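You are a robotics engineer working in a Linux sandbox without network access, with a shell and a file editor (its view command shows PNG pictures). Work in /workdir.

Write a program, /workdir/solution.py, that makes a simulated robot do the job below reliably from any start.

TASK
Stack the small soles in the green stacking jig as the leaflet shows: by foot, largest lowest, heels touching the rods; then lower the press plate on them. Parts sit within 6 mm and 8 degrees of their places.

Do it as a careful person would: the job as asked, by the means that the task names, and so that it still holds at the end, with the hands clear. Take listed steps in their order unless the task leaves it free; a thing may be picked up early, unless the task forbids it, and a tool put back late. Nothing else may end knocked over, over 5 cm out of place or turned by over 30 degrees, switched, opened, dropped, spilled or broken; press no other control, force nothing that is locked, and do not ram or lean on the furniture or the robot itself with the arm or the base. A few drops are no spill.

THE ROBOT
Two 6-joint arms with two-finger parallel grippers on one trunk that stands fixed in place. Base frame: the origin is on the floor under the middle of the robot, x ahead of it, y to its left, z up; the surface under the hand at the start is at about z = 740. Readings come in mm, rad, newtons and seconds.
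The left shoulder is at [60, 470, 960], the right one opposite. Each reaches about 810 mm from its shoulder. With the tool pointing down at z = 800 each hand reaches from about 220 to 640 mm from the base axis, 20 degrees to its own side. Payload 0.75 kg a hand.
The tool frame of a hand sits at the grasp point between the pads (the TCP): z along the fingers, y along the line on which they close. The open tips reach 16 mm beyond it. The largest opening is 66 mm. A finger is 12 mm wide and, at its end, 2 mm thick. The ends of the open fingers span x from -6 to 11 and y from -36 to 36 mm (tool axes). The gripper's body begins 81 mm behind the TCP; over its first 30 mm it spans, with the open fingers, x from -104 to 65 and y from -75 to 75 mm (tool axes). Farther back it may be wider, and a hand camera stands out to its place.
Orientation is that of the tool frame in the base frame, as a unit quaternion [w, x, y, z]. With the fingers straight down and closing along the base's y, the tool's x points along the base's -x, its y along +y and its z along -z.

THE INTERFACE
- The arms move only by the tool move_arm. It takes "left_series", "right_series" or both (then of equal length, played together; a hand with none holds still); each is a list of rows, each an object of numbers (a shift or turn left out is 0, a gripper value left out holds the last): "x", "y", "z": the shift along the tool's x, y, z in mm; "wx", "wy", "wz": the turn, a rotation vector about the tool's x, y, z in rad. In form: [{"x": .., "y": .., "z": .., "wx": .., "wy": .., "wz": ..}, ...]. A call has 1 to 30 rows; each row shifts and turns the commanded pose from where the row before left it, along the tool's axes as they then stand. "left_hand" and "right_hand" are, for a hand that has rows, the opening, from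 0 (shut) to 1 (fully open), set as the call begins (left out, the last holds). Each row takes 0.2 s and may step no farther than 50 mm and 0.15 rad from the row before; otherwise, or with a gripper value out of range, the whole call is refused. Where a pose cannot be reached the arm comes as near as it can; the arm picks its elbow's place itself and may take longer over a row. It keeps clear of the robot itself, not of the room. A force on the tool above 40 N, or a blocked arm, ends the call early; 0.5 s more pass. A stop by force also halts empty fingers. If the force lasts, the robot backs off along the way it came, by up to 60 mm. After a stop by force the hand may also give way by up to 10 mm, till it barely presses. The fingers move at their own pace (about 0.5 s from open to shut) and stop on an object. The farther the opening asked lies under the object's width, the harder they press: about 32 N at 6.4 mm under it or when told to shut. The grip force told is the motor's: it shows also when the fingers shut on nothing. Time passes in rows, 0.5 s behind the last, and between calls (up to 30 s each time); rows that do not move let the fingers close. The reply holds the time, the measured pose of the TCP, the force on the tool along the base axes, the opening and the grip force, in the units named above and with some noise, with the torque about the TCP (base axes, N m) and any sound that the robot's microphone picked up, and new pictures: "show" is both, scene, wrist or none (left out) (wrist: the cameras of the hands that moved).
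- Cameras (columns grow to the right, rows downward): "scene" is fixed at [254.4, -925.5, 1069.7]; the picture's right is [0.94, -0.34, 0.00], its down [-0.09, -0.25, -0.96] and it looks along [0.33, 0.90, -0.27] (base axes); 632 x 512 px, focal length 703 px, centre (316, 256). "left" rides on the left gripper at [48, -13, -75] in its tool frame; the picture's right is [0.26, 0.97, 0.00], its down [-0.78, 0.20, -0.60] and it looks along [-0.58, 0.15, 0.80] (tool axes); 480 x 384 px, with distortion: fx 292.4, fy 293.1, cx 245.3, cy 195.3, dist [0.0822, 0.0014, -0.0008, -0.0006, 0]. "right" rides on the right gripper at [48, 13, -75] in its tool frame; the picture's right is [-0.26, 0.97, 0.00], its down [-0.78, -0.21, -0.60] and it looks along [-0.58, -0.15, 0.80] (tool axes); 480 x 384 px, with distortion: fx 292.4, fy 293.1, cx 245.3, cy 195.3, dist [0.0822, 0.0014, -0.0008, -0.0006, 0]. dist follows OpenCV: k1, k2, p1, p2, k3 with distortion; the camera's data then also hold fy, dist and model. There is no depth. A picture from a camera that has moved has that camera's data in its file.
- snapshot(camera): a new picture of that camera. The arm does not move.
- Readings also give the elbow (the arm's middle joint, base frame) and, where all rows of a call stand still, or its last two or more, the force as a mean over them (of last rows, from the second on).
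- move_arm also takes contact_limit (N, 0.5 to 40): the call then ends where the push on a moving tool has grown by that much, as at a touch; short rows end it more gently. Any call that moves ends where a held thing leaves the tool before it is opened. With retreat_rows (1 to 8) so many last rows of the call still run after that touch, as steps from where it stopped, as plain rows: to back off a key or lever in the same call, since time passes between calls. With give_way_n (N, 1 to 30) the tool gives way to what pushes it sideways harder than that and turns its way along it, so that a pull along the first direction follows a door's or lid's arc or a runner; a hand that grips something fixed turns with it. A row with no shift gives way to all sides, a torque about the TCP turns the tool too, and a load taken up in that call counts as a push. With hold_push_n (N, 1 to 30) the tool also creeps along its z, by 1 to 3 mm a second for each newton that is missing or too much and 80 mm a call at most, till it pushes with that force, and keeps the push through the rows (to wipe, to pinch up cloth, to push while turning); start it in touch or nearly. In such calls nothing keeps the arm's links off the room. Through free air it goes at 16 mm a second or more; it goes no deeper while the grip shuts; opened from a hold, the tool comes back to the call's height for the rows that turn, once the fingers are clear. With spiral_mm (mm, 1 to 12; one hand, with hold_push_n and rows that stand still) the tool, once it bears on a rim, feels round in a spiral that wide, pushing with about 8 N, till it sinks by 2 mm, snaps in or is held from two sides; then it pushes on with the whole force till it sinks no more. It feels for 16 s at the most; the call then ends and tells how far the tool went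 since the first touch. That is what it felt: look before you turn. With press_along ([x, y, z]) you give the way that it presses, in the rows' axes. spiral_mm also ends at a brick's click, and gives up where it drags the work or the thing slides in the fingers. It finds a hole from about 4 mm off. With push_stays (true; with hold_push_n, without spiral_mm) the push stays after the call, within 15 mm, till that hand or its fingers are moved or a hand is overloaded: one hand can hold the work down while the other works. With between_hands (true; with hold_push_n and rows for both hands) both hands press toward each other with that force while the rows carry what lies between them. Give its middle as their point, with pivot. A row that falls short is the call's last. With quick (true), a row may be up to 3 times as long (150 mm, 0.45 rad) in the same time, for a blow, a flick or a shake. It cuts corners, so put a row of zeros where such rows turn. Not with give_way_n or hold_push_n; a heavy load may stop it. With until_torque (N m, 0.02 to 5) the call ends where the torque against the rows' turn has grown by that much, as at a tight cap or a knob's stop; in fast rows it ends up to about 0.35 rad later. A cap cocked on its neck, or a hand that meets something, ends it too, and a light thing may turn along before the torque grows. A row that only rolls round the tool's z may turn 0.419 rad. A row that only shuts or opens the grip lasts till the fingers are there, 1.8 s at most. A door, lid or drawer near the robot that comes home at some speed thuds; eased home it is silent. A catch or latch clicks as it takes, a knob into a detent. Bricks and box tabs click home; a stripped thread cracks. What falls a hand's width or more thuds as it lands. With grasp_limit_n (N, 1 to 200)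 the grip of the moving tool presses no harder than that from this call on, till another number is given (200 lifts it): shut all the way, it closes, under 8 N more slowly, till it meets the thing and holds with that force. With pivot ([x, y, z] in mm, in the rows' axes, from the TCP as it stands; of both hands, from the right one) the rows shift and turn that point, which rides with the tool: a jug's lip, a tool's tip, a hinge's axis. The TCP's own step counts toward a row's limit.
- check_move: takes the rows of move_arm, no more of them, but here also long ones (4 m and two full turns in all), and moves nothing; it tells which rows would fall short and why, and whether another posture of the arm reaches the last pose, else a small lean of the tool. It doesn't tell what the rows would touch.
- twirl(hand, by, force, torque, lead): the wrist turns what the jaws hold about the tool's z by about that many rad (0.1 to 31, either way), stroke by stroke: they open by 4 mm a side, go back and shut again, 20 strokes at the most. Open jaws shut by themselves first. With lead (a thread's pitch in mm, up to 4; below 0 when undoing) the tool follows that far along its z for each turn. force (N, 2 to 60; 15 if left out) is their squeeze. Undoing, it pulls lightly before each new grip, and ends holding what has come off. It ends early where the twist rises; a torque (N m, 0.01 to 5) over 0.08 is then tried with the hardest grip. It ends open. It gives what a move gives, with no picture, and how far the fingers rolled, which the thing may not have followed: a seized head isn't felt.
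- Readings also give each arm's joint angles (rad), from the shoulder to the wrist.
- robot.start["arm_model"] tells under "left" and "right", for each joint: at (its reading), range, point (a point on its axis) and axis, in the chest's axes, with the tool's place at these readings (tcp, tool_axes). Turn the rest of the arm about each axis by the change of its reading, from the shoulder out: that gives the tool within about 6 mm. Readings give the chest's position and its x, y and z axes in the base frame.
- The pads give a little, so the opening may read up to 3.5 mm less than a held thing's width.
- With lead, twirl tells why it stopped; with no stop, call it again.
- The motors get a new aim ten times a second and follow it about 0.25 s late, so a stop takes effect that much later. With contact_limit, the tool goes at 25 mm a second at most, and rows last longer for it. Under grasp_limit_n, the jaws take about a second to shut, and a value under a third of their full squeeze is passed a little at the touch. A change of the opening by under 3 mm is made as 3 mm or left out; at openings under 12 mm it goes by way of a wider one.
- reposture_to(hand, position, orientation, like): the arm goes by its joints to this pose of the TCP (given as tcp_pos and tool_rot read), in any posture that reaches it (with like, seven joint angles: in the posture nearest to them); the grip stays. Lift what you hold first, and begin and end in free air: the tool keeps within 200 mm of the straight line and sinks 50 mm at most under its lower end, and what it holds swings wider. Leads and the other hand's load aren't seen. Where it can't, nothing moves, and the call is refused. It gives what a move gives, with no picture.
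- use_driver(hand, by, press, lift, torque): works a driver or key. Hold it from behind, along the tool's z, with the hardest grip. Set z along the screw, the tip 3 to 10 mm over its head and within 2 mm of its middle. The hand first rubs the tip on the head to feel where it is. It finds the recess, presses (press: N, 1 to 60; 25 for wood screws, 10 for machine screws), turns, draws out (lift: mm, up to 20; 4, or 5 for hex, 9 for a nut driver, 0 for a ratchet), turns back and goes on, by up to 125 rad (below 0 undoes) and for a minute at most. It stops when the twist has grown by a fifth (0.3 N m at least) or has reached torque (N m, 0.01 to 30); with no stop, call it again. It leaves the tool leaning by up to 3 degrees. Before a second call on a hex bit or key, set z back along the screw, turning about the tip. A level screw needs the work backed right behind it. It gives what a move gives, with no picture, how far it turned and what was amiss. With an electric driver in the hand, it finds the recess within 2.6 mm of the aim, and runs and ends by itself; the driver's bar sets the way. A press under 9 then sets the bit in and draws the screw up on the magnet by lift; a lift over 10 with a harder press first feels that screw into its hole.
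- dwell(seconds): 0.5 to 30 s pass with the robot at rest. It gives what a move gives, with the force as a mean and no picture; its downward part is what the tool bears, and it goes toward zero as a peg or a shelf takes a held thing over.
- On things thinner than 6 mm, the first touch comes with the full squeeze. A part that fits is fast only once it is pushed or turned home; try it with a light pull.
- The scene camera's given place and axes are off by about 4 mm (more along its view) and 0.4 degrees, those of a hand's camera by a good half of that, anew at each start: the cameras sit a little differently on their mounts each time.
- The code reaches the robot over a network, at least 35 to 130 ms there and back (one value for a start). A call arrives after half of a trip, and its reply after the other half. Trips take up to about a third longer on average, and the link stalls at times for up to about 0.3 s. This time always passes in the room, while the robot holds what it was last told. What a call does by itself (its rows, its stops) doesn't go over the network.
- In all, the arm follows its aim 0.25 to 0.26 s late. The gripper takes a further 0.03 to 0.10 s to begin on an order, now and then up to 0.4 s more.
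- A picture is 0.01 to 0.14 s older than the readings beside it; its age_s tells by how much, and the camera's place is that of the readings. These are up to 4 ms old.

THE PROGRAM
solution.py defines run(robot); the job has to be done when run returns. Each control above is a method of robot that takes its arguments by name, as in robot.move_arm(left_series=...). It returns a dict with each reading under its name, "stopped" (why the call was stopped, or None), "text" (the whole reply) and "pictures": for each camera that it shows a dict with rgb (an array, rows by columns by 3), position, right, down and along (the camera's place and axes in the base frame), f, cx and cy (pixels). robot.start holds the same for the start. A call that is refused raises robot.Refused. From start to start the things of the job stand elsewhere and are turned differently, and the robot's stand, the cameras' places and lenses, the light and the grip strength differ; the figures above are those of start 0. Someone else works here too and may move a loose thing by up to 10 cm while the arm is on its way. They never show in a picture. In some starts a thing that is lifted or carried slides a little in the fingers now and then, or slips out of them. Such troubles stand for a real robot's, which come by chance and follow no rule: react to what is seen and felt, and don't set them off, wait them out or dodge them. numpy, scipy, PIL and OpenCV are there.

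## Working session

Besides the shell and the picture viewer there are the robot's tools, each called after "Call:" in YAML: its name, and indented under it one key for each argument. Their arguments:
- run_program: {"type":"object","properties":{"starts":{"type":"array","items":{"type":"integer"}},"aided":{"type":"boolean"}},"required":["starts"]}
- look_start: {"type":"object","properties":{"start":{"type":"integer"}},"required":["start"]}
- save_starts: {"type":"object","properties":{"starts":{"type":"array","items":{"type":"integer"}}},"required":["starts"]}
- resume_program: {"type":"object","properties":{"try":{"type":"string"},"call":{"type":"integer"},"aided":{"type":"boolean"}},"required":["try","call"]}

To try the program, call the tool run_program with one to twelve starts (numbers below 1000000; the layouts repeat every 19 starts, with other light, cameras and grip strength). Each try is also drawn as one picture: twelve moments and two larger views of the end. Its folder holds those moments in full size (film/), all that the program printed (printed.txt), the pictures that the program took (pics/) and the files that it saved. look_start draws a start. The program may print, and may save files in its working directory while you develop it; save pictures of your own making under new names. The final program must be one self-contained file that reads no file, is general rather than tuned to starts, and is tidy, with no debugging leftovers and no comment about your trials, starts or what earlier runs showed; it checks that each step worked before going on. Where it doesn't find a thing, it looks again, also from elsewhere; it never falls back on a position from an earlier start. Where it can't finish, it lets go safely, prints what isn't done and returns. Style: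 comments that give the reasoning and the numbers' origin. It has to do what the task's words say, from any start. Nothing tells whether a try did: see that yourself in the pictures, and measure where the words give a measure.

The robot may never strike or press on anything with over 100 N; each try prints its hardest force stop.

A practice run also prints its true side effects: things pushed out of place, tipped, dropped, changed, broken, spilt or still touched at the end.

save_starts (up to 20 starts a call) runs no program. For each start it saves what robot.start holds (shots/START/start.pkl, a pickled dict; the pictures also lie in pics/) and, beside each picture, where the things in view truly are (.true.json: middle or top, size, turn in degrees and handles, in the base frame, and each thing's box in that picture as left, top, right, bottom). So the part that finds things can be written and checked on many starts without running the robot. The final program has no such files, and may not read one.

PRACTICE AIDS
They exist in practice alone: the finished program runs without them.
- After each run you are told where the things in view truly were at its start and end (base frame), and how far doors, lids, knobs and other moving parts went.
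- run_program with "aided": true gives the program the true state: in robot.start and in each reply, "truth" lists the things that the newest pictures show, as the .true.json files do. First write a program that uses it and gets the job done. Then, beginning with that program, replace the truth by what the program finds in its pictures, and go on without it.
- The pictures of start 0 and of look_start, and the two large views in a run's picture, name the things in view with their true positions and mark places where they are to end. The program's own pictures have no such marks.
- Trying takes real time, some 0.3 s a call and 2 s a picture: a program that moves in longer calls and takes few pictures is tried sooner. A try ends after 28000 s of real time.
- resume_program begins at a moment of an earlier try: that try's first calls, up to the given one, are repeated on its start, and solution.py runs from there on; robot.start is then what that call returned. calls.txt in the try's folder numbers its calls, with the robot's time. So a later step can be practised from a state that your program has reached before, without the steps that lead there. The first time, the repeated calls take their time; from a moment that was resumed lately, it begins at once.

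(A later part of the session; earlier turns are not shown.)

```bash
cd /workdir && cat src/a_core.py src/b_jig.py
```

```text
import cv2
import numpy as np
from scipy.interpolate import CubicSpline
from scipy.ndimage import gaussian_filter1d
from scipy.optimize import least_squares

# ---------------------------------------------------------------- poses

DEG = np.pi / 180
X, Y, Z = np.eye(3)


def rot(vector):
    return cv2.Rodrigues(np.asarray(vector, float))[0]


def rotvec(matrix):
    return cv2.Rodrigues(np.ascontiguousarray(matrix[:3, :3]))[0].ravel()


def pose(rotation=np.eye(3), position=(0, 0, 0)):
    result = np.eye(4)
    result[:3, :3], result[:3, 3] = rotation, position
    return result


def inv(p):
    return pose(p[:3, :3].T, -p[:3, :3].T @ p[:3, 3])


def twist(six):
    """Pose from a rotation vector and a shift."""
    return pose(rot(six[:3]), six[3:])


def untwist(p):
    return np.r_[rotvec(p), p[:3, 3]]


def apply(p, points):
    return points @ p[:3, :3].T + p[:3, 3]


def shifted(p, by):
    return pose(p[:3, :3], p[:3, 3] + by)


def flat_pose(x, y, z, yaw):
    return pose(rot(yaw * Z), (x, y, z))


def yaw_of(p):
    return np.arctan2(p[1, 0], p[0, 0])


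def tilt_of(p):
    return np.arccos(np.clip(p[2, 2], -1, 1))


def wrap(angle):
    return (angle + np.pi) % (2 * np.pi) - np.pi


def unit(vectors):
    return vectors / (np.linalg.norm(vectors, axis=-1, keepdims=True) + 1e-9)


def nearest_rotation(matrix):
    u, _, vt = np.linalg.svd(matrix)
    return u @ vt


class Loop:
    """A closed, smooth, anticlockwise curve through knots, sampled evenly."""

    def __init__(self, knots, count):
        knots = np.array(knots + knots[:1], float)
        spline = CubicSpline(np.arange(len(knots)), knots, bc_type="periodic")
        fine = np.linspace(0, len(knots) - 1, 1000)
        length = np.r_[0, np.cumsum(np.linalg.norm(np.diff(spline(fine), axis=0), axis=1))]
        at = np.interp(np.arange(count) * length[-1] / count, length, fine)
        self.points = np.c_[spline(at), np.zeros(count)]
        self.outward = np.cross(unit(np.c_[spline(at, 1), np.zeros(count)]), Z)


# ---------------------------------------------------------------- pictures


class View:
    """One picture with its lens. `pose` is the camera's pose in the jig's frame."""

    def __init__(self, picture):
        self.rgb = np.asarray(picture["rgb"])
        self.image = self.rgb.astype(np.float32)
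        self.focal = np.array([picture["f"], picture.get("fy", picture["f"])])
        self.centre = np.array([picture["cx"], picture["cy"]])
        self.dist = np.array(picture.get("dist", np.zeros(5)), float)
        axes = np.column_stack([picture["right"], picture["down"], picture["along"]])
        self.read = pose(nearest_rotation(axes), picture["position"])
        self.pose = self.read
        self.usable = np.zeros(self.rgb.shape[:2], bool)
        self.usable[3:-3, 3:-3] = True

    def project(self, points):
        local = (points - self.pose[:3, 3]) @ self.pose[:3, :3]
        depth = np.maximum(local[..., 2], 1e-3)
        x, y = np.clip(local[..., 0] / depth, -9, 9), np.clip(local[..., 1] / depth, -9, 9)
        k1, k2, p1, p2, k3 = self.dist
        r = x * x + y * y
        gain = 1 + r * (k1 + r * (k2 + r * k3))
        bent = np.stack([x * gain + 2 * p1 * x * y + p2 * (r + 2 * x * x),
                         y * gain + 2 * p2 * x * y + p1 * (r + 2 * y * y)], -1)
        return bent * self.focal + self.centre

    def on_plane(self, pixels, height):
        """Where the pixels' rays meet the level plane at that height."""
        matrix = np.r_[np.c_[np.diag(self.focal), self.centre], [Z]]
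        plain = cv2.undistortPoints(np.reshape(pixels, (-1, 1, 2)).astype(float), matrix, self.dist)[:, 0]
        rays = np.c_[plain, np.ones(len(plain))] @ self.pose[:3, :3].T
        return self.pose[:3, 3] + rays * ((height - self.pose[2, 3]) / np.minimum(rays[:, 2], -1e-3))[:, None]

    def sample(self, image, pixels):
        pixels = np.clip(pixels, -1e4, 1e4).astype(np.float32)
        return cv2.remap(image, pixels[..., 0], pixels[..., 1], cv2.INTER_LINEAR)

    def sees(self, pixels):
        rows, columns = self.usable.shape
        at = np.clip(np.round(pixels), 0, (columns - 1, rows - 1)).astype(int)
        return self.usable[at[..., 1], at[..., 0]]

    def hide(self, points, margin):
        """Leaves out what a convex thing with these corners covers, and so many pixels more."""
        hull = cv2.convexHull(np.clip(self.project(points), -3e3, 3e3).astype(np.int32))
        hidden = cv2.fillConvexPoly(np.zeros(self.usable.shape, np.uint8), hull, 1)
        self.usable &= cv2.dilate(hidden, np.ones((2 * margin + 1, 2 * margin + 1))) == 0

    def hide_fingers(self, tool, opening):
        """A finger is a wedge: 12 by 2 mm at its tip and 52 by 24 mm from 61 mm up."""
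        for side in (1, -1):
            wedge = np.array([[x * (6 + 20 * up), side * (opening / 2 + y * (2 + 22 * up)), 16 - 61 * up]
                              for up in np.linspace(0, 1, 6) for x in (1, -1) for y in (0, 1)])
            self.hide(apply(tool, wedge), 7)

    def from_above(self, image, corner, size, step):
        """`image` redrawn on the level plane through `corner`; columns run along x, rows along y."""
        x, y = np.meshgrid(np.arange(0, size[0], step), np.arange(0, size[1], step))
        return self.sample(image, self.project(np.stack([x, y, 0 * x], -1) + corner))

    def trace(self, placed, points, outward, width, score):
        """Looks for a model's edge across each of its points that are in view.

        `score` rates colour profiles that run outward in half units. A unit is a pixel, or
        0.8 mm where that is more: close up, the rounding of an edge is wider than the lens's blur.
        Gives the points, the pixels found, the edge's normals per unit, and the scores.
        """
        world, out = apply(placed, points), outward @ placed[:3, :3].T
        pixels = self.project(world)
        along = unit(self.project(world + 0.5 * np.cross(placed[:3, 2], out)) - pixels)
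        size = np.maximum(1, 0.8 * self.focal[0] / np.linalg.norm(world - self.pose[:3, 3], axis=1))[:, None]
        strides = size * np.c_[-along[:, 1], along[:, 0]]
        offsets = np.arange(-width - 3, width + 3.01, 0.5)
        scores = score(self.sample(self.image, pixels[:, None] + offsets[:, None] * strides[:, None]))
        best = np.where(np.abs(offsets) <= width, scores, -np.inf).argmax(1)
        before, top, after = (scores[np.arange(len(best)), best + k] for k in (-1, 0, 1))
        vertex = np.clip((before - after) / (2 * np.minimum(before - 2 * top + after, -1e-6)), -1, 1)
        found = pixels + (offsets[best] + 0.5 * vertex)[:, None] * strides
        seen = self.sees(pixels) & self.sees(found)
        top = np.where((top >= before) & (top >= after), top, 0)
        return points[seen], found[seen], (strides / size ** 2)[seen], top[seen]


class Fit:
    """The pose at which a model's edges lie best on those in some views.

    `match(view, pose, width)` gives model points, the pixels found for them within `width`,
    the edges' normals and weights (0 where nothing was found). `spread` is the prior's sigma
    (3 turns, 3 shifts) in the frame `pivot`, which is the model's own unless given.
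    """

    def __init__(self, match, views, start, spread, widths, pivot=None):
        pivot = start if pivot is None else pivot
        rest = inv(pivot) @ start
        prior = np.diag(1 / np.square(spread))
        nudges = np.diag([1e-4] * 3 + [1e-2] * 3)
        six = np.zeros(6)
        for width in widths:
            found = [match(view, pivot @ twist(six) @ rest, width) for view in views]
            weights = np.concatenate([f[3] for f in found])

            def misses(at):
                placed = pivot @ twist(at) @ rest
                return np.concatenate([((view.project(apply(placed, points)) - pixels) * normals).sum(1)
                                       for view, (points, pixels, normals, _) in zip(views, found)])

            for _ in range(3):
                miss = misses(six)
                slopes = np.column_stack([(misses(six + n) - miss) / n.sum() for n in nudges])
                robust = weights / (1 + (miss / (0.35 * width)) ** 2) ** 2
                self.information = slopes.T @ (robust[:, None] * slopes)
                six -= np.linalg.solve(self.information + prior, slopes.T @ (robust * miss) + prior @ six)
        self.pose = pivot @ twist(six) @ rest
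        self.miss = misses(six)
        self.count = int(np.sum((weights > 0) & (np.abs(self.miss) < 1)))
        self.share = self.count / max(len(weights), 1)
        self.score = np.sum((weights > 0) * np.exp(-(self.miss / 0.4) ** 2))


# ---------------------------------------------------------------- the jig

# The jig's frame: origin in the middle of its top face, x from heels to toes, y to the left.
# Sizes of the jig, the soles and the plate were measured from hand-camera pictures.
JIG_HEIGHT = 754.0            # of the top face above the floor: the 740 mm table and a 14 mm base
TABLE, TABLE_FRONT = -14.0, -245.0   # its top's z and its near edge's x
JIG_HALF = np.array([105.0, 115.0])
STACK_Y = 53.8
ROD_RADIUS, ROD_TOP = 4.0, 98.0
RODS = np.array([[-81.9, y, 0] for y in (72.7, 34.8, -34.8, -72.7)])
# The white line printed round the left stack's place, from the heel on.
PRINTED = Loop([(-87.7, -1.0), (-81.5, -16.6), (-70.8, -24.0), (-58.0, -27.1), (-32.9, -28.3), (-15.4, -28.9),
                (6.9, -32.2), (34.8, -35.2), (59.4, -32.8), (76.8, -26.0), (85.7, -14.9), (87.1, -1.7),
                (83.0, 10.0), (72.9, 22.2), (56.9, 30.8), (33.0, 35.1), (5.5, 33.2), (-12.6, 30.9),
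                (-43.4, 28.6), (-60.7, 27.4), (-72.9, 23.6), (-83.1, 15.0)], 120)
MIRROR = np.array([1.0, -1, 1])
LINE_POINTS = np.r_[PRINTED.points + STACK_Y * Y, (PRINTED.points + STACK_Y * Y) * MIRROR]
LINE_OUTWARD = np.r_[PRINTED.outward, PRINTED.outward * MIRROR]


def whiteness(rgb):
    """Green has little red and blue, so the lesser of the two shows the white print best."""
    return np.minimum(rgb[..., 0], rgb[..., 2])


def match_lines(view, jig, width):
    def ridge(rgb):
        return gaussian_filter1d(whiteness(rgb), 1.8, axis=1) - gaussian_filter1d(whiteness(rgb), 6, axis=1)

    *found, height = view.trace(jig, LINE_POINTS, LINE_OUTWARD, width, ridge)
    return *found, 4.0 * (height > 3)


def spot_jig(view, level, middle, span, yaws):
    """Rough pose of the jig: where the printed lines best cover thin white lines on green."""
    step = 2.0
    white, image = whiteness(view.image), cv2.blur(view.image, (9, 9))
    green = image[..., 1] > 1.2 * np.maximum(image[..., 0], image[..., 2])
    ridge = cv2.GaussianBlur(white, (0, 0), 0.8) - cv2.GaussianBlur(white, (0, 0), 2.5)
    lines = ((ridge > 0.05 * image[..., 1]) & green & view.usable).astype(np.float32)
    corner = np.r_[np.subtract(middle, span) - 130, level]
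    plan = view.from_above(cv2.dilate(lines, np.ones((2, 2))), corner, np.multiply(span, 2) + 260, step)
    plan = cv2.GaussianBlur(plan, (0, 0), 1.5) - cv2.GaussianBlur(plan, (0, 0), 6)
    best = (-np.inf, None)
    for yaw in yaws:
        template = np.zeros((130, 130), np.float32)
        cells = np.round(LINE_POINTS @ rot(yaw * Z).T / step + 65).astype(int)
        template[cells[:, 1], cells[:, 0]] = 1
        _, score, _, cell = cv2.minMaxLoc(cv2.matchTemplate(plan, template, cv2.TM_CCORR))
        if score > best[0]:
            best = (score, flat_pose(*(corner[:2] + step * (np.array(cell) + 65)), level, yaw))
    return best[1]
```

```bash
cd /workdir && cat src/c_things.py
```

```text
# ---------------------------------------------------------------- soles and plate

SOLE_HEIGHT = 19.0
RIM = 18.3                    # height at which the rounded rim shows its outer edge
# In the leaflet's order: length, and the dot's log(R/G) and log(B/G) less those of the rubber.
SIZES = {"green": (168.6, (-0.69, -0.25)), "red": (155.4, (0.62, 0.13)),
         "blue": (142.2, (-0.61, 0.50)), "yellow": (129.0, (-0.06, -0.65))}
RUBBER = np.array([0.14, -0.28])
DOT_RADIUS = 12.15
DOWN = np.diag([-1.0, 1, -1])  # fingers down, camera on the -x side, looking toward +x
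TIP = 16.0                    # the finger tips' distance beyond the TCP
WIDEST = 66.0


def circle(count):
    angles = 2 * np.pi * np.arange(count) / count
    return np.c_[np.cos(angles), np.sin(angles), np.zeros(count)]


def chroma(image):
    image = image + 4          # keeps the ratios of dark pixels tame
    return np.log(image[..., ::2] / image[..., 1:2])


class Grasp:
    """`tool` is the tool's pose in the thing's frame, `opening` that for taking it and letting go,
    `shut` that while it is held; `cost` ranks a thing's grasps."""

    def __init__(self, tool, opening, shut, cost):
        self.tool, self.opening, self.shut, self.cost = tool, min(opening, WIDEST), shut, cost


class Sole:
    """A sole's frame: origin under its middle, x toward the toe. `foot` is 1 for left, -1 for right."""

    def __init__(self, colour, foot):
        self.name = f"{colour}-dot {'left' if foot > 0 else 'right'} sole"
        self.colour, self.foot, self.level = colour, foot, list(SIZES).index(colour)
        self.length = SIZES[colour][0]
        # All sizes share one shape; the jig's print is that of a 169 mm sole with 3 mm to spare.
        left = (PRINTED.points - 3 * PRINTED.outward + 0.15 * X) * self.length / 169
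        mirror = np.array([1, foot, 1])
        self.outline, self.outward = left * mirror, PRINTED.outward * mirror
        self.half = np.r_[np.abs(left[:, :2]).max(0), SOLE_HEIGHT / 2]
        self.edge = self.outline - 0.25 * self.outward + RIM * Z
        self.mark = np.array([0.154 * self.length, 0, 16.4])
        self.body = np.r_[self.outline[::2] + SOLE_HEIGHT * Z, self.outline[::2] + 9 * Z,
                          0.55 * self.outline[::4] + SOLE_HEIGHT * Z]
        heel = CubicSpline(np.arange(41), np.roll(left, 20, 0)[:41])(np.linspace(0, 40, 400))
        touch = least_squares(lambda xy: [np.linalg.norm(heel[:, :2] + xy - rod[:2], axis=1).min() - ROD_RADIUS
                                          for rod in RODS[:2]], [self.length / 2 - 84, STACK_Y]).x
        self.goal = flat_pose(touch[0], foot * touch[1], self.level * SOLE_HEIGHT, 0)
        self.pose, self.stacked, self.squash = None, False, 1.0
        self.grasps, self.rolls = list(self.waist_grasps()), sorted(range(-15, 16, 3), key=abs)

    def walls(self, x):
        """The y of the left and of the right wall at that x."""
        sides = (self.outline[sign * self.outline[:, 1] > 0] for sign in (1, -1))
        return [np.interp(x, *side[np.argsort(side[:, 0]), :2].T) for side in sides]

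    def pinch(self, held, opening):
        """Whether that opening fits a hold. The soft rubber narrows evenly, by about a third."""
        upper, lower = self.walls(apply(inv(held), 8 * Z)[0])
        self.squash = opening / (upper - lower)
        return 0.55 < self.squash < 1.05

    def waist_grasps(self):
        """Across the waist, with the tips 5 mm above the underside.

        A sixth of the length behind the middle, the walls become nearly parallel; from farther
        forward the squeezed sole slides till the fingers are there. Farther back it would droop.
        """
        for share, spare, cost in ((-0.165, 16, 0), (-0.165, 7, 6), (-0.25, 16, 5), (-0.25, 7, 11)):
            x = share * self.length
            upper, lower = self.walls(x)
            for lean in (-30, -20, -10, -5, 0, 2.5, 5, 7.5, 10, 15, 20, 30, 40):
                # Looking toward the heel shows the part that has to meet the rods.
                for turn, blind in ((np.pi, 0), (0, 3)):
                    rotation = rot(-lean * DEG * Y) @ rot(turn * Z) @ DOWN
                    tips = np.array([x, (upper + lower) / 2, 5 + 6 * abs(np.sin(lean * DEG))])
                    yield Grasp(pose(rotation, tips - TIP * rotation[:, 2]), upper - lower + spare,
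                                0.68 * (upper - lower), cost + blind + (lean / 14) ** 2)

    @staticmethod
    def contrast(inner, outer):
        return np.clip((inner - outer) @ [1, -0.75, 0], -5, 25)

    def match(self, view, placed, width):
        """Rim and dot. The rim is brighter than its own wall and, where that is hidden, warmer in
        colour than all that can lie behind it, other soles aside."""
        def fall(feature):
            return -gaussian_filter1d(feature, 1.5, axis=1, order=1)

        def rim(rgb):
            return np.maximum(fall(rgb @ (1, -0.5, 0)), 50 * skyline[:, None] * fall(chroma(rgb) @ (1, -0.5)))

        def edges(points, outward, score, least):
            *found, best = view.trace(placed, points * (1, self.squash, 1), unit(outward * (self.squash, 1, 1)), width, score)
            return *found, 2.0 * (best > least)

        camera = apply(inv(placed), view.pose[:3, 3]) / (1, self.squash, 1)
        skyline = ((camera - self.edge) * self.outward).sum(1) < 0
        ring, tint = circle(20), unit(np.array(SIZES[self.colour][1]))
        dot = edges(self.mark + DOT_RADIUS * ring, ring, lambda rgb: fall(chroma(rgb) @ tint), 0.03)
        return [np.concatenate(both) for both in zip(edges(self.edge, self.outward, rim, 0.8), dot)]


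class Plate:
    """The plate's frame: origin under its middle, the holes toward -x as in the jig."""

    THICK, KNOB_RADIUS, KNOB_TOP, KNOB_BOTTOM = 6.0, 15.5, 33.5, 19.5
    KNOB = np.array([4.0, 0, 0])
    HOLES = np.array([[-27.1, y, 0] for y in (73.1, 35, -35, -73.1)])

    def __init__(self):
        self.name = "press plate"
        self.half = np.array([40, 88, self.THICK / 2])
        self.goal = flat_pose(RODS[0, 0] - self.HOLES[0, 0], 0, len(SIZES) * SOLE_HEIGHT, 0)
        self.pose, self.stacked = None, False
        long, short = np.linspace(-80, 80, 27)[:, None], np.linspace(-32, 32, 11)[:, None]
        sides = [(sign * 40.3 * X + long * Y, sign * X + 0 * long) for sign in (1, -1)]
        sides += [(sign * 88.4 * Y + short * X, sign * Y + 0 * short) for sign in (1, -1)]
        self.outline, self.outward = (np.concatenate(part) for part in zip(*sides))
        self.edge, self.mark = self.outline + self.THICK * Z, self.KNOB + (self.KNOB_TOP - 3) * Z
        face = np.array([[x, y, self.THICK] for x in range(-30, 31, 12) for y in range(-78, 79, 12)])
        self.body = np.r_[self.edge, face,
                          self.KNOB + self.KNOB_RADIUS * circle(12) + self.KNOB_TOP * Z]
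        self.grasps, self.rolls = list(self.knob_grasps()), (0,)

    def pinch(self, _, opening):
        return abs(opening - 2 * self.KNOB_RADIUS) < 6

    def knob_grasps(self):
        """The knob is round, so the fingers may close on it from any side."""
        middle, width = self.KNOB + (self.KNOB_TOP + self.KNOB_BOTTOM) / 2 * Z, 2 * self.KNOB_RADIUS
        for turn in range(0, 360, 15):
            for lean in range(-10, 41, 5):
                rotation = rot(turn * DEG * Z) @ rot(lean * DEG * Y) @ DOWN
                # Leaning away from the camera's side makes it look straight down on the plate.
                yield Grasp(pose(rotation, middle), width + 16, width, ((lean - 15) / 10) ** 2)

    @staticmethod
    def contrast(inner, outer):
        return np.minimum(np.linalg.norm(inner - outer, axis=-1), 50)

    def match(self, view, placed, width):
        """Sides, holes and knob. The metal is brighter or darker than its surroundings as it mirrors."""
        ring, rim = circle(12), circle(24)
        toward = apply(inv(placed), view.pose[:3, 3]) - self.KNOB
        knob = self.KNOB + self.KNOB_RADIUS * rim
        knob[:, 2] = np.where(rim @ toward > self.KNOB_RADIUS, self.KNOB_BOTTOM + 1, self.KNOB_TOP - 1)
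        points = np.concatenate([self.outline] + [hole + 4.7 * ring for hole in self.HOLES]) + self.THICK * Z
        outward = np.concatenate([self.outward] + [ring] * len(self.HOLES))
        *found, step = view.trace(
            placed, np.r_[points, knob], np.r_[outward, rim], width,
            lambda rgb: np.linalg.norm(gaussian_filter1d(rgb, 1.5, axis=1, order=1), axis=2))
        return *found, 2.0 * (step > 2)


def spot_dots(view):
    """Colour and pixel of each blob that has a dot's colour and size and lies on rubber."""
    image = cv2.GaussianBlur(view.image, (0, 0), 1)
    ratios, lit = chroma(image), view.usable & (image.max(2) > 35)
    for colour, (_, tint) in SIZES.items():
        mask = (lit & (np.linalg.norm(ratios - RUBBER - tint, axis=2) < 0.3)).astype(np.uint8)
        _, labels, stats, pixels = cv2.connectedComponentsWithStats(cv2.morphologyEx(mask, cv2.MORPH_CLOSE, np.ones((3, 3))))
        for label in np.flatnonzero(stats[1:, cv2.CC_STAT_AREA] > 40) + 1:
            middle = view.on_plane(pixels[label], 5)[0]
            area = cv2.contourArea(view.project(middle + DOT_RADIUS * circle(16)).astype(np.float32))
            scale = np.sqrt(stats[label, cv2.CC_STAT_AREA] / max(area, 1))
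            if not 0.65 < scale < 2.2:
                continue
            ring = view.project(middle + 1.45 * DOT_RADIUS * max(scale, 1) * circle(24))
            around = np.median(view.sample(ratios, ring[None])[0], axis=0)
            step = np.median(ratios[labels == label], axis=0) - around
            if np.linalg.norm(around - RUBBER) < 0.3 and np.linalg.norm(step - tint) < 0.3:
                yield colour, pixels[label]


def spot_knobs(view):
    """Pixels of the darkest knob-sized discs that lie on something colourless."""
    step, corner = 3.0, np.r_[view.pose[:2, 3] - 450, 28]
    plan = view.from_above(view.image, corner, (900, 900), step)
    radius = step * np.hypot(*np.mgrid[-11:12, -11:12])

    def mean(image, inner, outer):
        kernel = ((radius >= inner) & (radius <= outer)).astype(np.float32)
        return cv2.filter2D(image, -1, kernel / kernel.sum())

    light = np.log(plan.max(2) + 10)
    disc, ring = mean(light, 0, 11), mean(light, 22, 32)
    uneven = np.sqrt(np.maximum(mean(light ** 2, 22, 32) - ring ** 2, 0))
    score = ring - disc - uneven - 2 * mean(np.linalg.norm(chroma(plan), axis=2), 22, 32)
    score[mean(view.from_above(view.usable.astype(np.float32), corner, (900, 900), step), 0, 20) < 0.9] = -9
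    for _ in range(2):
        _, best, _, cell = cv2.minMaxLoc(score)
        if best > -0.3:
            yield view.project(corner + step * np.array([*cell, 0]))
        cv2.circle(score, cell, 12, -9, -1)


# Every heading, level or tilted as when one end or side rests on a board's edge or on another part.
TURNS = np.array([rot(yaw * DEG * Z) @ rot(np.array([roll, pitch, 0]) * DEG) for yaw in range(0, 360, 4)
                  for roll, pitch in ((0, 0), (0, 7), (0, -7), (0, 15), (0, -15), (6, 0), (-6, 0), (14, 0), (-14, 0))])
# Sigmas (3 turns, 3 shifts) of a thing's pose: newly spotted; seen before; seen before and now only
# in part; and in the hand, where the pads fix its roll and its place between them.
SPOTTED = (0.15, 0.15, 0.2, 15, 15, 12)
SEEN_BEFORE = (0.03, 0.03, 0.06, 4, 4, 2)
CLOSE_UP = (0.008, 0.008, 0.06, 4, 4, 0.5)
IN_HAND = (0.035, 0.09, 0.05, 6, 1.5, 4)


def lies_plausibly(thing, placed):
    return (tilt_of(placed) < 35 * DEG and apply(placed, thing.outline)[:, 2].min() > TABLE - 7
            and placed[0, 3] > TABLE_FRONT - 20)


def search(thing, view, pixel):
    """The best fit of a thing whose mark (dot or knob) shows at that pixel."""
    image = cv2.GaussianBlur(view.image, (0, 0), 1.2)
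    sides = [(thing.edge - thing.mark + out * thing.outward)[::3] @ TURNS.transpose(0, 2, 1) for out in (-4, 4)]
    # It lies on the table or a board or, over the jig, on up to four soles.
    marks = [view.on_plane(pixel, height + thing.mark[2])[0] for height in (-10, 0, 19, 38, 57, 76, 98)]
    marks = marks[:3] + [mark for mark in marks[3:] if np.all(np.abs(mark[:2]) < JIG_HALF + 40)]
    scores = []
    for mark in marks:
        inner, outer = (view.project(side + mark) for side in sides)
        contrast = thing.contrast(view.sample(image, inner), view.sample(image, outer))
        scores.append((contrast * view.sees(inner) * view.sees(outer)).sum(1) * (0.9 + 0.1 * (TURNS[:, 2, 2] == 1)))
    scores, fits = np.array(scores), []
    for _ in range(2):
        level, turn = np.unravel_index(scores.argmax(), scores.shape)
        start = pose(TURNS[turn], marks[level] - TURNS[turn] @ thing.mark)
        fits.append(Fit(thing.match, [view], start, SPOTTED, (7, 5, 3, 2, 2)))
        scores[:, TURNS[:, :, 0] @ TURNS[turn, :, 0] > 0.9] = -np.inf
    return levelled(thing, view, max(fits, key=lambda fit: fit.score * lies_plausibly(thing, fit.pose)))


def refit(thing, view, start, spread):
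    """Near the expected pose by preference: in a stack the edges of the sole below lie only a
    few mm off and are often the stronger ones."""
    near, wide = (Fit(thing.match, [view], start, spread, widths) for widths in ((2.5, 2, 2), (9, 6, 3, 2, 2)))
    return wide if wide.score > 1.15 * near.score else near


def levelled(thing, view, fit):
    """Most things lie level, and one picture tells a tilt poorly, so a level pose is preferred."""
    top = apply(fit.pose, thing.mark[2] * Z)
    start = flat_pose(*top - thing.mark[2] * Z, yaw_of(fit.pose))
    level = refit(thing, view, start, (1e-3, 1e-3, 0.06, 4, 4, 3))
    return level if level.score > 0.9 * fit.score else fit


def find_in_hand(thing, view, held, opening):
    """A thing can slide and turn between the pads, in their plane; if it has, the search is widened."""
    def fit_from(start):
        for _ in range(2):
            thing.pinch(start, opening)
            fit = refit(thing, view, view.tool @ start, IN_HAND)
            start = inv(view.tool) @ fit.pose
        return fit

    best = fit_from(held)
    if best.share < 0.9:
        along = unit(np.cross(Y, held[:3, 2]))
        starts = [pose(rot(turn * DEG * Y)) @ shifted(held, slide * along + sink * held[:3, 2])
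                  for slide in range(-35, 36, 5) for sink in (3, -1, -5) for turn in range(-36, 37, 6)]
        scores = []
        for start in starts:
            thing.pinch(start, opening)
            scores.append(thing.match(view, view.tool @ start, 2.5)[3].sum())
        best = max([best] + [fit_from(starts[k]) for k in np.argsort(scores)[-8:]], key=lambda fit: fit.score)
    return best
```

```bash
cd /workdir && cat src/d_arm.py src/e_plan.py
```

```text
# ---------------------------------------------------------------- arms

# Link lengths, shoulder places and joint ranges (less a margin) from robot.start["arm_model"].
UPPER_ARM, FOREARM, HAND = 305.9, 300.0, 199.7
ELBOW_OFFSET = 0.196          # the elbow's reading when the arm is straight
JOINT_LOW = np.array([-2.9, -1.6, 0, -2.9, 0.3, -2.97])
JOINT_HIGH = np.array([2.9, 1.19, 2.8, 2.9, 2.13, 2.97])
REACH = 593.0                 # shoulder to wrist; a straight arm (606) cannot be steered
WRIST_TO_TOOL = np.array([[0.0, 0, 1], [0, 1, 0], [-1, 0, 0]])
ROW_KEYS = ("x", "y", "z", "wx", "wy", "wz")
# The angle by which friction holds an unloaded joint back, measured by moving each to and fro.
FRICTION = np.array([2.4, 2.2, 5, 1.6, 4, 2.5]) * 1e-3
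# Sigmas of what the calibration finds: the base's turn and shift, the offsets of joints 2 to 6,
# and the camera's tilt and shift on its mount (the task gives 2 to 6 degrees and about 2 mm).
ERROR_SPREAD = np.array([0.6 * DEG, 0.6 * DEG, 6 * DEG, 30, 30, 5] + [0.7 * DEG] * 2 + [3 * DEG] * 3
                        + [0.25 * DEG] * 2 + [2.0] * 3)
AROUND_TCP = np.array([[40.0, 0, 10], [-40, 0, 10]])
CLOSE = 9.0                   # the leeway of a short move, which in free air misses by 5 mm at the most


class Trouble(Exception):
    """A step went wrong; the robot looks again and goes on from what it finds."""


class Arm:
    """One arm. Poses are true ones in the jig's frame unless they are called read or command."""

    def __init__(self, robot, side):
        self.robot, self.side = robot, side
        self.sign = 1 if side == "left" else -1
        self.shoulder = np.array([60.0, 470 * self.sign, 960])
        self.reply = robot.start
        self.restart()
        model = robot.start["arm_model"][side]
        at_start = pose(nearest_rotation(np.transpose(model["tool_axes"])), self.command[:3, 3])
        self.lens = View(robot.start["pictures"][side])
        self.mount = inv(at_start) @ self.lens.read
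        self.lens.pose = np.eye(4)
        self.lens.hide_fingers(inv(self.mount), WIDEST)
        self.base = np.eye(4)
        self.errors = np.zeros(len(ERROR_SPREAD))
        self.sightings = []

    # -- kinematics, in the base frame and with the right arm's signs for both

    def forward(self, q):
        turret = rot(q[0] * Z)
        forearm = turret @ rot((q[1] + q[2] - np.pi / 2) * Y)
        hand = forearm @ rot(q[3] * X) @ rot(q[4] * Y) @ rot(q[5] * X)
        upper = turret @ rot((q[1] + ELBOW_OFFSET) * Y)
        return pose(hand @ WRIST_TO_TOOL,
                    self.shoulder + UPPER_ARM * upper[:, 2] + FOREARM * forearm[:, 0] + HAND * hand[:, 0])

    def inverse(self, tools):
        """Joint angles (elbow up) for one pose or many; out of reach, the elbow is straight."""
        wrist = tools[..., :3, 3] - HAND * tools[..., :3, 2] - self.shoulder
        stretch = np.linalg.norm(wrist, axis=-1)
        bend = np.arccos(np.clip((stretch ** 2 - UPPER_ARM ** 2 - FOREARM ** 2) / (2 * UPPER_ARM * FOREARM), -1, 1))
        lift = np.arcsin(wrist[..., 2] / stretch) + np.arctan2(FOREARM * np.sin(bend), UPPER_ARM + FOREARM * np.cos(bend))
        heading, dip = np.arctan2(wrist[..., 1], wrist[..., 0]), bend - lift
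        along = np.stack([np.cos(heading) * np.cos(dip), np.sin(heading) * np.cos(dip), -np.sin(dip)], -1)
        aside = np.stack([-np.sin(heading), np.cos(heading), 0 * dip], -1)
        m = np.stack([along, aside, np.cross(along, aside)], -2) @ tools[..., :3, :3] @ WRIST_TO_TOOL.T
        return np.stack([heading, np.pi / 2 - lift - ELBOW_OFFSET, bend + ELBOW_OFFSET,
                         np.arctan2(m[..., 1, 0], -m[..., 2, 0]), np.arccos(np.clip(m[..., 0, 0], -1, 1)),
                         np.arctan2(m[..., 0, 1], m[..., 0, 2])], -1)

    # -- calibration

    def base_pose(self, errors):
        about = pose(position=self.shoulder)
        return self.base @ about @ twist(errors[:6]) @ inv(about)

    def true_pose(self, q, errors):
        return self.base_pose(errors) @ self.forward(q + np.r_[0, errors[6:11]])

    def camera_mount(self, errors):
        return twist(np.r_[errors[11:13], 0, errors[13:]]) @ self.mount

    def calibrate(self, view, camera, information):
        """Adds one measured camera pose and refits the arm's errors to all of them."""
        # The model itself is good to about 0.3 mm and 0.05 degrees; no view may count for more.
        floor = np.diag([0.05 * DEG] * 3 + [0.3] * 3) ** 2
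        covariance = np.linalg.inv(information + np.diag([1.0] * 3 + [1e-6] * 3)) + floor
        self.sightings.append((view.joints, inv(camera), np.linalg.cholesky(np.linalg.inv(covariance)).T))

        def misses(scaled):
            errors = scaled * ERROR_SPREAD
            mount = self.camera_mount(errors)
            return np.concatenate([scaled] + [weight @ untwist(seen @ self.true_pose(q, errors) @ mount)
                                              for q, seen, weight in self.sightings])

        best = least_squares(misses, self.errors / ERROR_SPREAD, loss="soft_l1", f_scale=2, max_nfev=8)
        self.errors = best.x * ERROR_SPREAD
        self.place(view)

    # -- reach

    def joints_for(self, tools):
        """The readings at which the tool truly is at these poses."""
        return self.inverse(inv(self.base_pose(self.errors)) @ tools) - np.r_[0, self.errors[6:11]]

    def to_shoulder(self, tools):
        return apply(self.base_pose(self.errors), self.shoulder) - tools[..., :3, 3] + HAND * tools[..., :3, 2]

    def stretch(self, tools):
        """The wrist's distance from the shoulder: the true one or the read one, whichever is more."""
        bend = np.maximum(self.joints_for(tools)[..., 2] - ELBOW_OFFSET, 0)
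        return np.maximum(np.linalg.norm(self.to_shoulder(tools), axis=-1),
                          np.sqrt(UPPER_ARM ** 2 + FOREARM ** 2 + 2 * UPPER_ARM * FOREARM * np.cos(bend)))

    def reaches(self, tools, slack=0):
        q, give = self.joints_for(tools), 0.005 * slack
        return (self.stretch(tools) <= REACH + slack) & np.all((q > JOINT_LOW - give) & (q < JOINT_HIGH + give), -1)

    def leaned(self, tool):
        """The pose, leant about its TCP toward the shoulder as far as it takes to reach it."""
        for _ in range(40):
            if self.stretch(tool) <= REACH + 3:
                break
            axis = unit(np.cross(self.to_shoulder(tool), tool[:3, 2]))
            tool = pose(rot(0.7 * DEG * axis) @ tool[:3, :3], tool[:3, 3])
        return tool

    # -- readings

    def read(self):
        w, *xyz = self.reply[self.side + "_tool_rot"]
        turn = 2 * np.arctan2(np.linalg.norm(xyz), w) * unit(np.array(xyz))
        return pose(rot(turn), self.reply[self.side + "_tcp_pos"])

    def tool(self):
        return self.true_pose(self.inverse(self.read()), self.errors)

    def opening(self):
        return self.reply[self.side + "_opening"]

    def place(self, view):
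        view.tool = self.true_pose(view.joints, self.errors)
        view.pose = view.tool @ self.camera_mount(self.errors)

    def view_of(self, picture):
        view = View(picture)
        view.joints = self.inverse(view.read @ inv(self.mount))
        self.place(view)
        view.hide_fingers(view.tool, self.opening())
        return view

    def look(self):
        return self.view_of(self.robot.snapshot(camera=self.side)["pictures"][self.side])

    # -- motion

    def restart(self):
        """Rows are relative, and where the robot's own aim lies after a stop is not told.

        So the command is counted from the reading, and `trim` learns the difference again.
        """
        self.command, self.heading = self.read(), np.zeros(6)
        self.trim = self.command @ inv(self.led(self.inverse(self.command)))

    def led(self, q):
        """The pose to command so that the joints come to rest at q, moving the way they do.

        Shoulder and elbow sag by 43 and 28 mrad per metre of lever, and their friction grows by
        about half of that. A tenth of the friction is left out, so as not to overshoot.
        """
        forearm = FOREARM * np.sin(q[1] + q[2])
        sag = np.array([0, 43e-6 * (1.1 * UPPER_ARM * np.sin(q[1] + ELBOW_OFFSET) + forearm), 28e-6 * forearm, 0, 0, 0])
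        return self.forward(q - sag + 0.9 * self.heading * (FRICTION + (0, 0.55, 0.4, 0, 0, 0) * np.abs(sag)))

    def steps(self, start, end, pace):
        """Poses from start to end. The wrist, whose reach is a ball, keeps to a straight line
        over the table and the TCP's height changes evenly; the joints choose the way round."""
        qa, qb = self.joints_for(start), self.joints_for(end)
        wrists = [p[:3, 3] - HAND * p[:3, 2] for p in (start, end)]
        turn = max(abs(qb[5] - qb[0] - qa[5] + qa[0]), np.linalg.norm(rotvec(inv(start) @ end)))
        count = int(max(np.linalg.norm(end[:3, 3] - start[:3, 3]), 280 * turn) / pace) + 1
        poses = []
        for t in np.arange(1, count) / count:
            rotation = self.true_pose(qa + t * (qb - qa), self.errors)[:3, :3]
            position = (1 - t) * wrists[0] + t * wrists[1] + HAND * rotation[:, 2]
            position[2] = (1 - t) * start[2, 3] + t * end[2, 3]
            poses.append(self.leaned(pose(rotation, position)))
        return poses + [end]

    def play(self, commands, **options):
        """Plays commanded poses, each in one row if a row may be that long."""
        poses = [self.command]
        for command in commands:
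            start, row = poses[-1], untwist(inv(poses[-1]) @ command)
            count = int(max(np.linalg.norm(row[:3]) / 0.148, np.linalg.norm(row[3:]) / 49)) + 1
            poses += [start @ twist(row * k / count) for k in range(1, count)] + [command]
        for first in range(0, len(poses) - 1, 30):
            part = poses[first:first + 31]
            rows = [dict(zip(ROW_KEYS, map(float, np.roll(untwist(inv(a) @ b), 3)))) for a, b in zip(part, part[1:])]
            try:
                self.reply = self.robot.move_arm(**{self.side + "_series": rows}, **options)
            except self.robot.Refused as refusal:
                raise Trouble(f"the {self.side} arm's move was refused: {refusal}") from refusal
            self.command = part[-1]
            if self.reply["stopped"]:
                self.restart()
                raise Trouble(f"the {self.side} arm stopped: {self.reply['stopped']}")

    def move(self, *targets, pace=30, leeway=25, learn=True):
        """Moves through the targets, `pace` mm a row, and has to end within `leeway` mm of the last.

        In free air, what is still missing then goes into the trim for the moves that follow.
        """
        at, joints, commands = self.tool(), self.inverse(self.read()), []
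        for target in targets:
            for at in self.steps(at, target, pace):
                q = self.joints_for(at)
                turning = np.abs(q - joints) > 0.0015
                self.heading = np.where(turning, np.sign(q - joints), self.heading)
                joints = np.where(turning, q, joints)
                commands.append(self.trim @ self.led(q))
        self.play(commands + commands[-1:])
        miss = untwist(inv(self.read()) @ self.forward(q))
        if np.linalg.norm(miss[3:]) > leeway:
            raise Trouble(f"the {self.side} arm did not get where it was sent")
        if learn:
            self.trim = self.trim @ self.read() @ twist(0.8 * miss) @ inv(self.read())

    def miss(self, target, points=AROUND_TCP):
        """How far those points of the hand are from where the target has them; height counts half."""
        return np.linalg.norm((apply(self.tool(), points) - apply(target, points)) * [1, 1, 0.5], axis=1).max()

    def settle(self, target, tolerance, points=AROUND_TCP, tries=5):
        """Repeats a short move till the trim has taken out the miss.

        Friction accounts for some 10 mm of trim at the most; if it takes more, something is in the way.
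        """
        trim = self.trim
        for _ in range(tries):
            if self.miss(target, points) <= tolerance:
                return
            self.move(target, pace=15, leeway=CLOSE)
            if np.linalg.norm((self.trim - trim) @ self.command[:, 3]) > 13:
                self.trim = trim
                raise Trouble(f"something holds the {self.side} hand back")

    def grip(self, opening):
        # Six rows and the half second after them cover the fingers' delay and their travel.
        self.play([self.command] * 6, **{self.side + "_hand": float(opening / WIDEST)})


# ---------------------------------------------------------------- planning

# Obstacles are clouds of points. The jig: the rods' skins and the base's upper edge.
JIG_BODY = np.concatenate(
    [rod + ROD_RADIUS * circle(6) + z * Z for rod in RODS for z in np.linspace(2, ROD_TOP, 13)]
    + [[[x, y, 0] for x in np.linspace(-1, 1, 15) * JIG_HALF[0] for y in (-JIG_HALF[1], JIG_HALF[1])],
       [[x, y, 0] for x in (-JIG_HALF[0], JIG_HALF[0]) for y in np.linspace(-1, 1, 15) * JIG_HALF[1]]])
# The leaflet stands 30 mm behind the jig and leans back by half its height.
LEAFLET = np.array([[135 + up / 2, y, TABLE + up] for up in range(10, 271, 20) for y in range(-260, 261, 20)])
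FLOOR = 2.0                   # nothing that is not modelled (boards, the plate's block) is higher
# Where a part is put down to change hands or grip: on the table between the jig and the robot.
SHELF = np.array([[TABLE_FRONT + 13, -165], [-JIG_HALF[0] - 11, 165]])
RETREAT = np.array([[3.0, 0, 15], [8, 0, 35], [8, 0, 60]])   # the hand's way up from a stack, off the rods
RELAYS = [flat_pose(x, y, TABLE, yaw * DEG) for x in (-192, -174, -156) for y in range(-75, 76, 15)
          for yaw in range(0, 360, 15)]


def box_distance(*beyond):
    """Distance to a box from how far a point lies beyond each pair of its faces; below 0 inside."""
    beyond = np.stack(beyond)
    return np.linalg.norm(np.maximum(beyond, 0), axis=0) + np.minimum(beyond.max(0), 0)


def in_frames(frames, points):
    return (points - frames[..., None, :3, 3]) @ frames[..., :3, :3]


def hand_clearance(arm, tools, opening, obstacles):
    """The least distance from the hand to the obstacle points, for each pose. The hand's shape
    is the task's figures, refined from pictures that one hand took of the other."""
    tcps = np.reshape(tools, (-1, 4, 4))[:, :3, 3]
    near = np.all((obstacles > tcps.min(0) - (200, 200, 50)) & (obstacles < tcps.max(0) + 200), axis=1)
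    x, y, z = np.moveaxis(in_frames(tools, np.r_[obstacles[near], [1e4 * Z]]).astype(np.float32), -1, 0)
    flare, wide = np.clip((TIP - z) / 61, 0, 1), np.abs(y)
    half = 1 + 11 * flare
    fingers = box_distance(np.abs(x) - 6 - 20 * flare, np.abs(wide - np.reshape(opening, (-1, 1)) / 2 - half) - half,
                           np.abs(z + 30) - 46)
    rails = box_distance(np.abs(x + 1.5) - 23.5, wide - 76, np.abs(z + 90) - 15)
    body = box_distance(np.abs(x + 15) - 55, wide - 45, np.abs(z + 180) - 72)
    camera = box_distance(np.abs(x - 44) - 22, np.abs(y + 13 * arm.sign) - 14, np.abs(z + 90) - 22)
    # The housing opposite the camera is tilted by 25 degrees.
    across, out = 0.906 * (x + 82.5) - 0.423 * (z + 104.6), 0.423 * (x + 82.5) + 0.906 * (z + 104.6)
    housing = box_distance(np.abs(across) - 23, wide - 24, np.abs(out + 20) - 22)
    return np.minimum.reduce([fingers, rails, body, camera, housing]).min(-1)


def load_clearance(thing, poses, obstacles):
    local = np.abs(in_frames(poses, obstacles) - thing.half * Z) - thing.half
    lowest = (poses[:, None, 2, :3] * thing.outline).sum(-1).min(1) + poses[:, 2, 3]
    return np.minimum(box_distance(*np.moveaxis(local, -1, 0)).min(-1), lowest - FLOOR)


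def route(arm, start, goal, obstacles, load=None, held=None):
    """Waypoints from start to goal: up, across and down, as low as there is room.

    A load that slips then has little way to fall. `held` is the load's pose in the tool's frame.
    """
    travel = goal[:3, 3] - start[:3, 3]
    aside = unit(np.cross(Z, travel))
    low = max(start[2, 3], goal[2, 3], 60)
    options = [(rise, swerve) for rise in (0, 15, 35, 60, 90, 130, 170) for swerve in (0, 70, -70, 140, -140, 200, -200)]
    best = (-np.inf, None)
    for rise, swerve in sorted(options, key=lambda option: 4 * option[0] + abs(option[1]) * (1 if load else 9)):
        stops = [arm.leaned(shifted(end, (low + rise - end[2, 3]) * Z)) for end in (start, goal)]
        if swerve:
            between = arm.steps(*stops, 20)
            stops.insert(1, arm.leaned(shifted(between[(len(between) - 1) // 2], swerve * aside)))
        tools = np.array(stops[:1] + [tool for a, b in zip(stops, stops[1:]) for tool in arm.steps(a, b, 15)])
        if not arm.reaches(tools, slack=5).all():
            continue
        room = hand_clearance(arm, tools, arm.opening(), obstacles).min()
        if load:
            carried = tools @ held
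            room = min(room, load_clearance(load, carried, obstacles).min())
            # Should it slip, it has to land on the table.
            if carried[:, 0, 3].min() < min(TABLE_FRONT + 35, carried[[0, -1], 0, 3].min() - 5):
                room = min(room, 6)
        # A long move is followed within some 8 mm, and the arm hangs 11 mm lower on its way up.
        if room >= 14:
            return stops + [goal]
        best = max(best, (room, stops + [goal]), key=lambda found: found[0])
    if best[0] < 5:
        raise Trouble(f"the {arm.side} arm has no free way")
    return best[1]


def viewpoint(arm, points, distance, obstacles, avoid=()):
    """The tool pose that shows these points best; it differs from those at the joint angles in `avoid`."""
    middle, mount = points.mean(0), arm.camera_mount(arm.errors)
    axis = unit(np.cross(Z, apply(arm.base, arm.shoulder) - middle))
    tools = []
    for lean in (0, 12, 24, 36):
        for yaw in range(0, 360, 20):
            rotation = rot(lean * DEG * axis) @ rot(yaw * DEG * Z) @ DOWN
            # The free part of the picture: ahead of the fingers and between them.
            for ahead in (0.18, 0.35, 0.6):
                ray = rotation @ unit(np.array([-ahead, -mount[1, 3] / distance, 1]))
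                tools.append(pose(rotation, middle - distance * ray - rotation @ mount[:3, 3]))
    tools = np.array(tools)
    tools = tools[arm.reaches(tools) & (tools[:, 2, 3] > 50)]
    if len(tools):
        tools = tools[hand_clearance(arm, tools, WIDEST, obstacles) > 25]
    if not len(tools):
        raise Trouble(f"the {arm.side} arm finds no place to look from")
    cameras, joints = tools @ mount, arm.joints_for(tools)
    seen = arm.lens.sees(arm.lens.project(in_frames(cameras, points))).mean(1)
    slant = np.arccos(unit(cameras[:, :3, 3] - middle)[:, 2]) / DEG
    cost = -100 * seen + (slant / 9) ** 2 + 4 * np.abs(joints - arm.joints_for(arm.tool())).max(1)
    for earlier in avoid:
        cost += 40 * np.exp(-np.sum(((joints - earlier) / (0.3, 0.3, 0.6, 0.3, 0.3, 1)) ** 2, axis=1))
    return tools[cost.argmin()]


def rolled(thing, spot, roll):
    """The thing at that spot, rolled about its length so that it stands on one edge."""
    middle = pose(position=thing.half * Z)
    return shifted(spot, 0.85 * thing.half[1] * abs(np.sin(roll)) * Z) @ middle @ pose(rot(roll * X)) @ inv(middle)


def rate(arm, thing, grasps, spot, obstacles=None, taking=False):
    """For each grasp, the cost of having the thing at that spot, and the roll that this takes.

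    A sole can only be leant freely about the line on which the fingers close. Where that does not
    bring it within reach, the hand also rolls a little, and the sole drops flat as it is let go.
    """
    in_hand = np.array([grasp.tool for grasp in grasps])
    costs, rolls, tools = np.full(len(grasps), np.inf), np.zeros(len(grasps)), spot @ in_hand
    for roll in thing.rolls:
        trial = rolled(thing, spot, roll * DEG) @ in_hand
        cost = (roll / (1.5 if taking else 3)) ** 2 + np.maximum((arm.stretch(trial) - 575) / 10, 0) ** 2
        better = arm.reaches(trial) & (cost < costs)
        costs[better], rolls[better], tools[better] = cost[better], roll * DEG, trial[better]
    live = np.flatnonzero(np.isfinite(costs))
    if obstacles is not None and len(live):
        beside = obstacles[apply(inv(spot), obstacles)[:, 2] > 4]
        # Open, the fingers pass outside the rods; shut on a sole, they are in line with them.
        wide, shut = np.transpose([(grasps[k].opening, grasps[k].shut) for k in live])
        ways = [(shut, (-3, 0, 0)), (wide, (-3, 0, 0))] + [(wide, shift) for shift in RETREAT]
        room = np.min([hand_clearance(arm, pose(position=shift) @ tools[live], opening, beside)
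                       for opening, shift in ways], axis=0)
        costs[live] += np.where(room > 0.5, np.maximum(8 - room, 0) ** 2 / 3, np.inf)
    return costs, rolls


def free_spots(thing, obstacles, vacated):
    """Where the thing can be put down, each with a cost for crowding."""
    def on_shelf(spot):
        outline = apply(spot, thing.outline)[:, :2]
        return np.all((outline >= SHELF[0]) & (outline <= SHELF[1]))

    for spot in vacated + list(filter(on_shelf, RELAYS)):
        room = box_distance(*(np.abs(apply(inv(spot), obstacles)) - thing.half).T[:2]).min()
        if room > 8:
            yield spot, max(25 - room, 0) / 4 + np.clip(np.abs(apply(spot, thing.outline)[:, 1]).max() - 110, 0, 55) / 6


def plan(thing, arms, obstacles, vacated, aside):
    """The next carry for a thing: arm, grasp, roll at the pick, and where to put it.

    Straight to its place if one grasp serves for both ends; else to the table, turned so that the
    better arm can take it on from there. With `aside` it is only cleared out of the way.
    """
    own = np.array([grasp.cost for grasp in thing.grasps])
    picks = {arm: rate(arm, thing, thing.grasps, thing.pose, obstacles, taking=True) for arm in arms}
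    first = {arm: own + picks[arm][0] for arm in arms}
    last = {arm: own + rate(arm, thing, thing.grasps, thing.goal, obstacles)[0] for arm in arms}

    def cheapest(costs):
        arm = min(arms, key=lambda arm: costs[arm].min())
        return costs[arm].min(), arm, costs[arm].argmin()

    def by_way_of(spot, near):
        there = {arm: rate(arm, thing, thing.grasps, spot, near)[0] for arm in arms}
        cost, arm, index = cheapest({arm: first[arm] + there[arm] for arm in arms})
        onward = cheapest({arm: last[arm] + there[arm] for arm in arms})[0]
        # What is only cleared away had better not fill the shelf.
        return cost + (30 * (abs(spot[1, 3]) < SHELF[1, 1]) if aside else min(onward, 200)), arm, index

    best = (*cheapest({arm: first[arm] + last[arm] - own for arm in arms}), thing.goal)
    if aside or best[0] > 15:
        # Reach alone is quick to judge; only the most promising spots are checked for room.
        spots = sorted(free_spots(thing, obstacles, vacated), key=lambda found: by_way_of(found[0], None)[0] + found[1])
        options = [] if aside else [best]
        for spot, crowding in spots[:8]:
            cost, arm, index = by_way_of(spot, obstacles)
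            options.append((cost + crowding + 12, arm, index, spot))
        best = min(options, key=lambda option: option[0], default=(np.inf,) * 4)
    cost, arm, index, spot = best
    if not np.isfinite(cost):
        raise Trouble(f"no grasp serves for the {thing.name}")
    return arm, thing.grasps[index], picks[arm][1][index], spot
```

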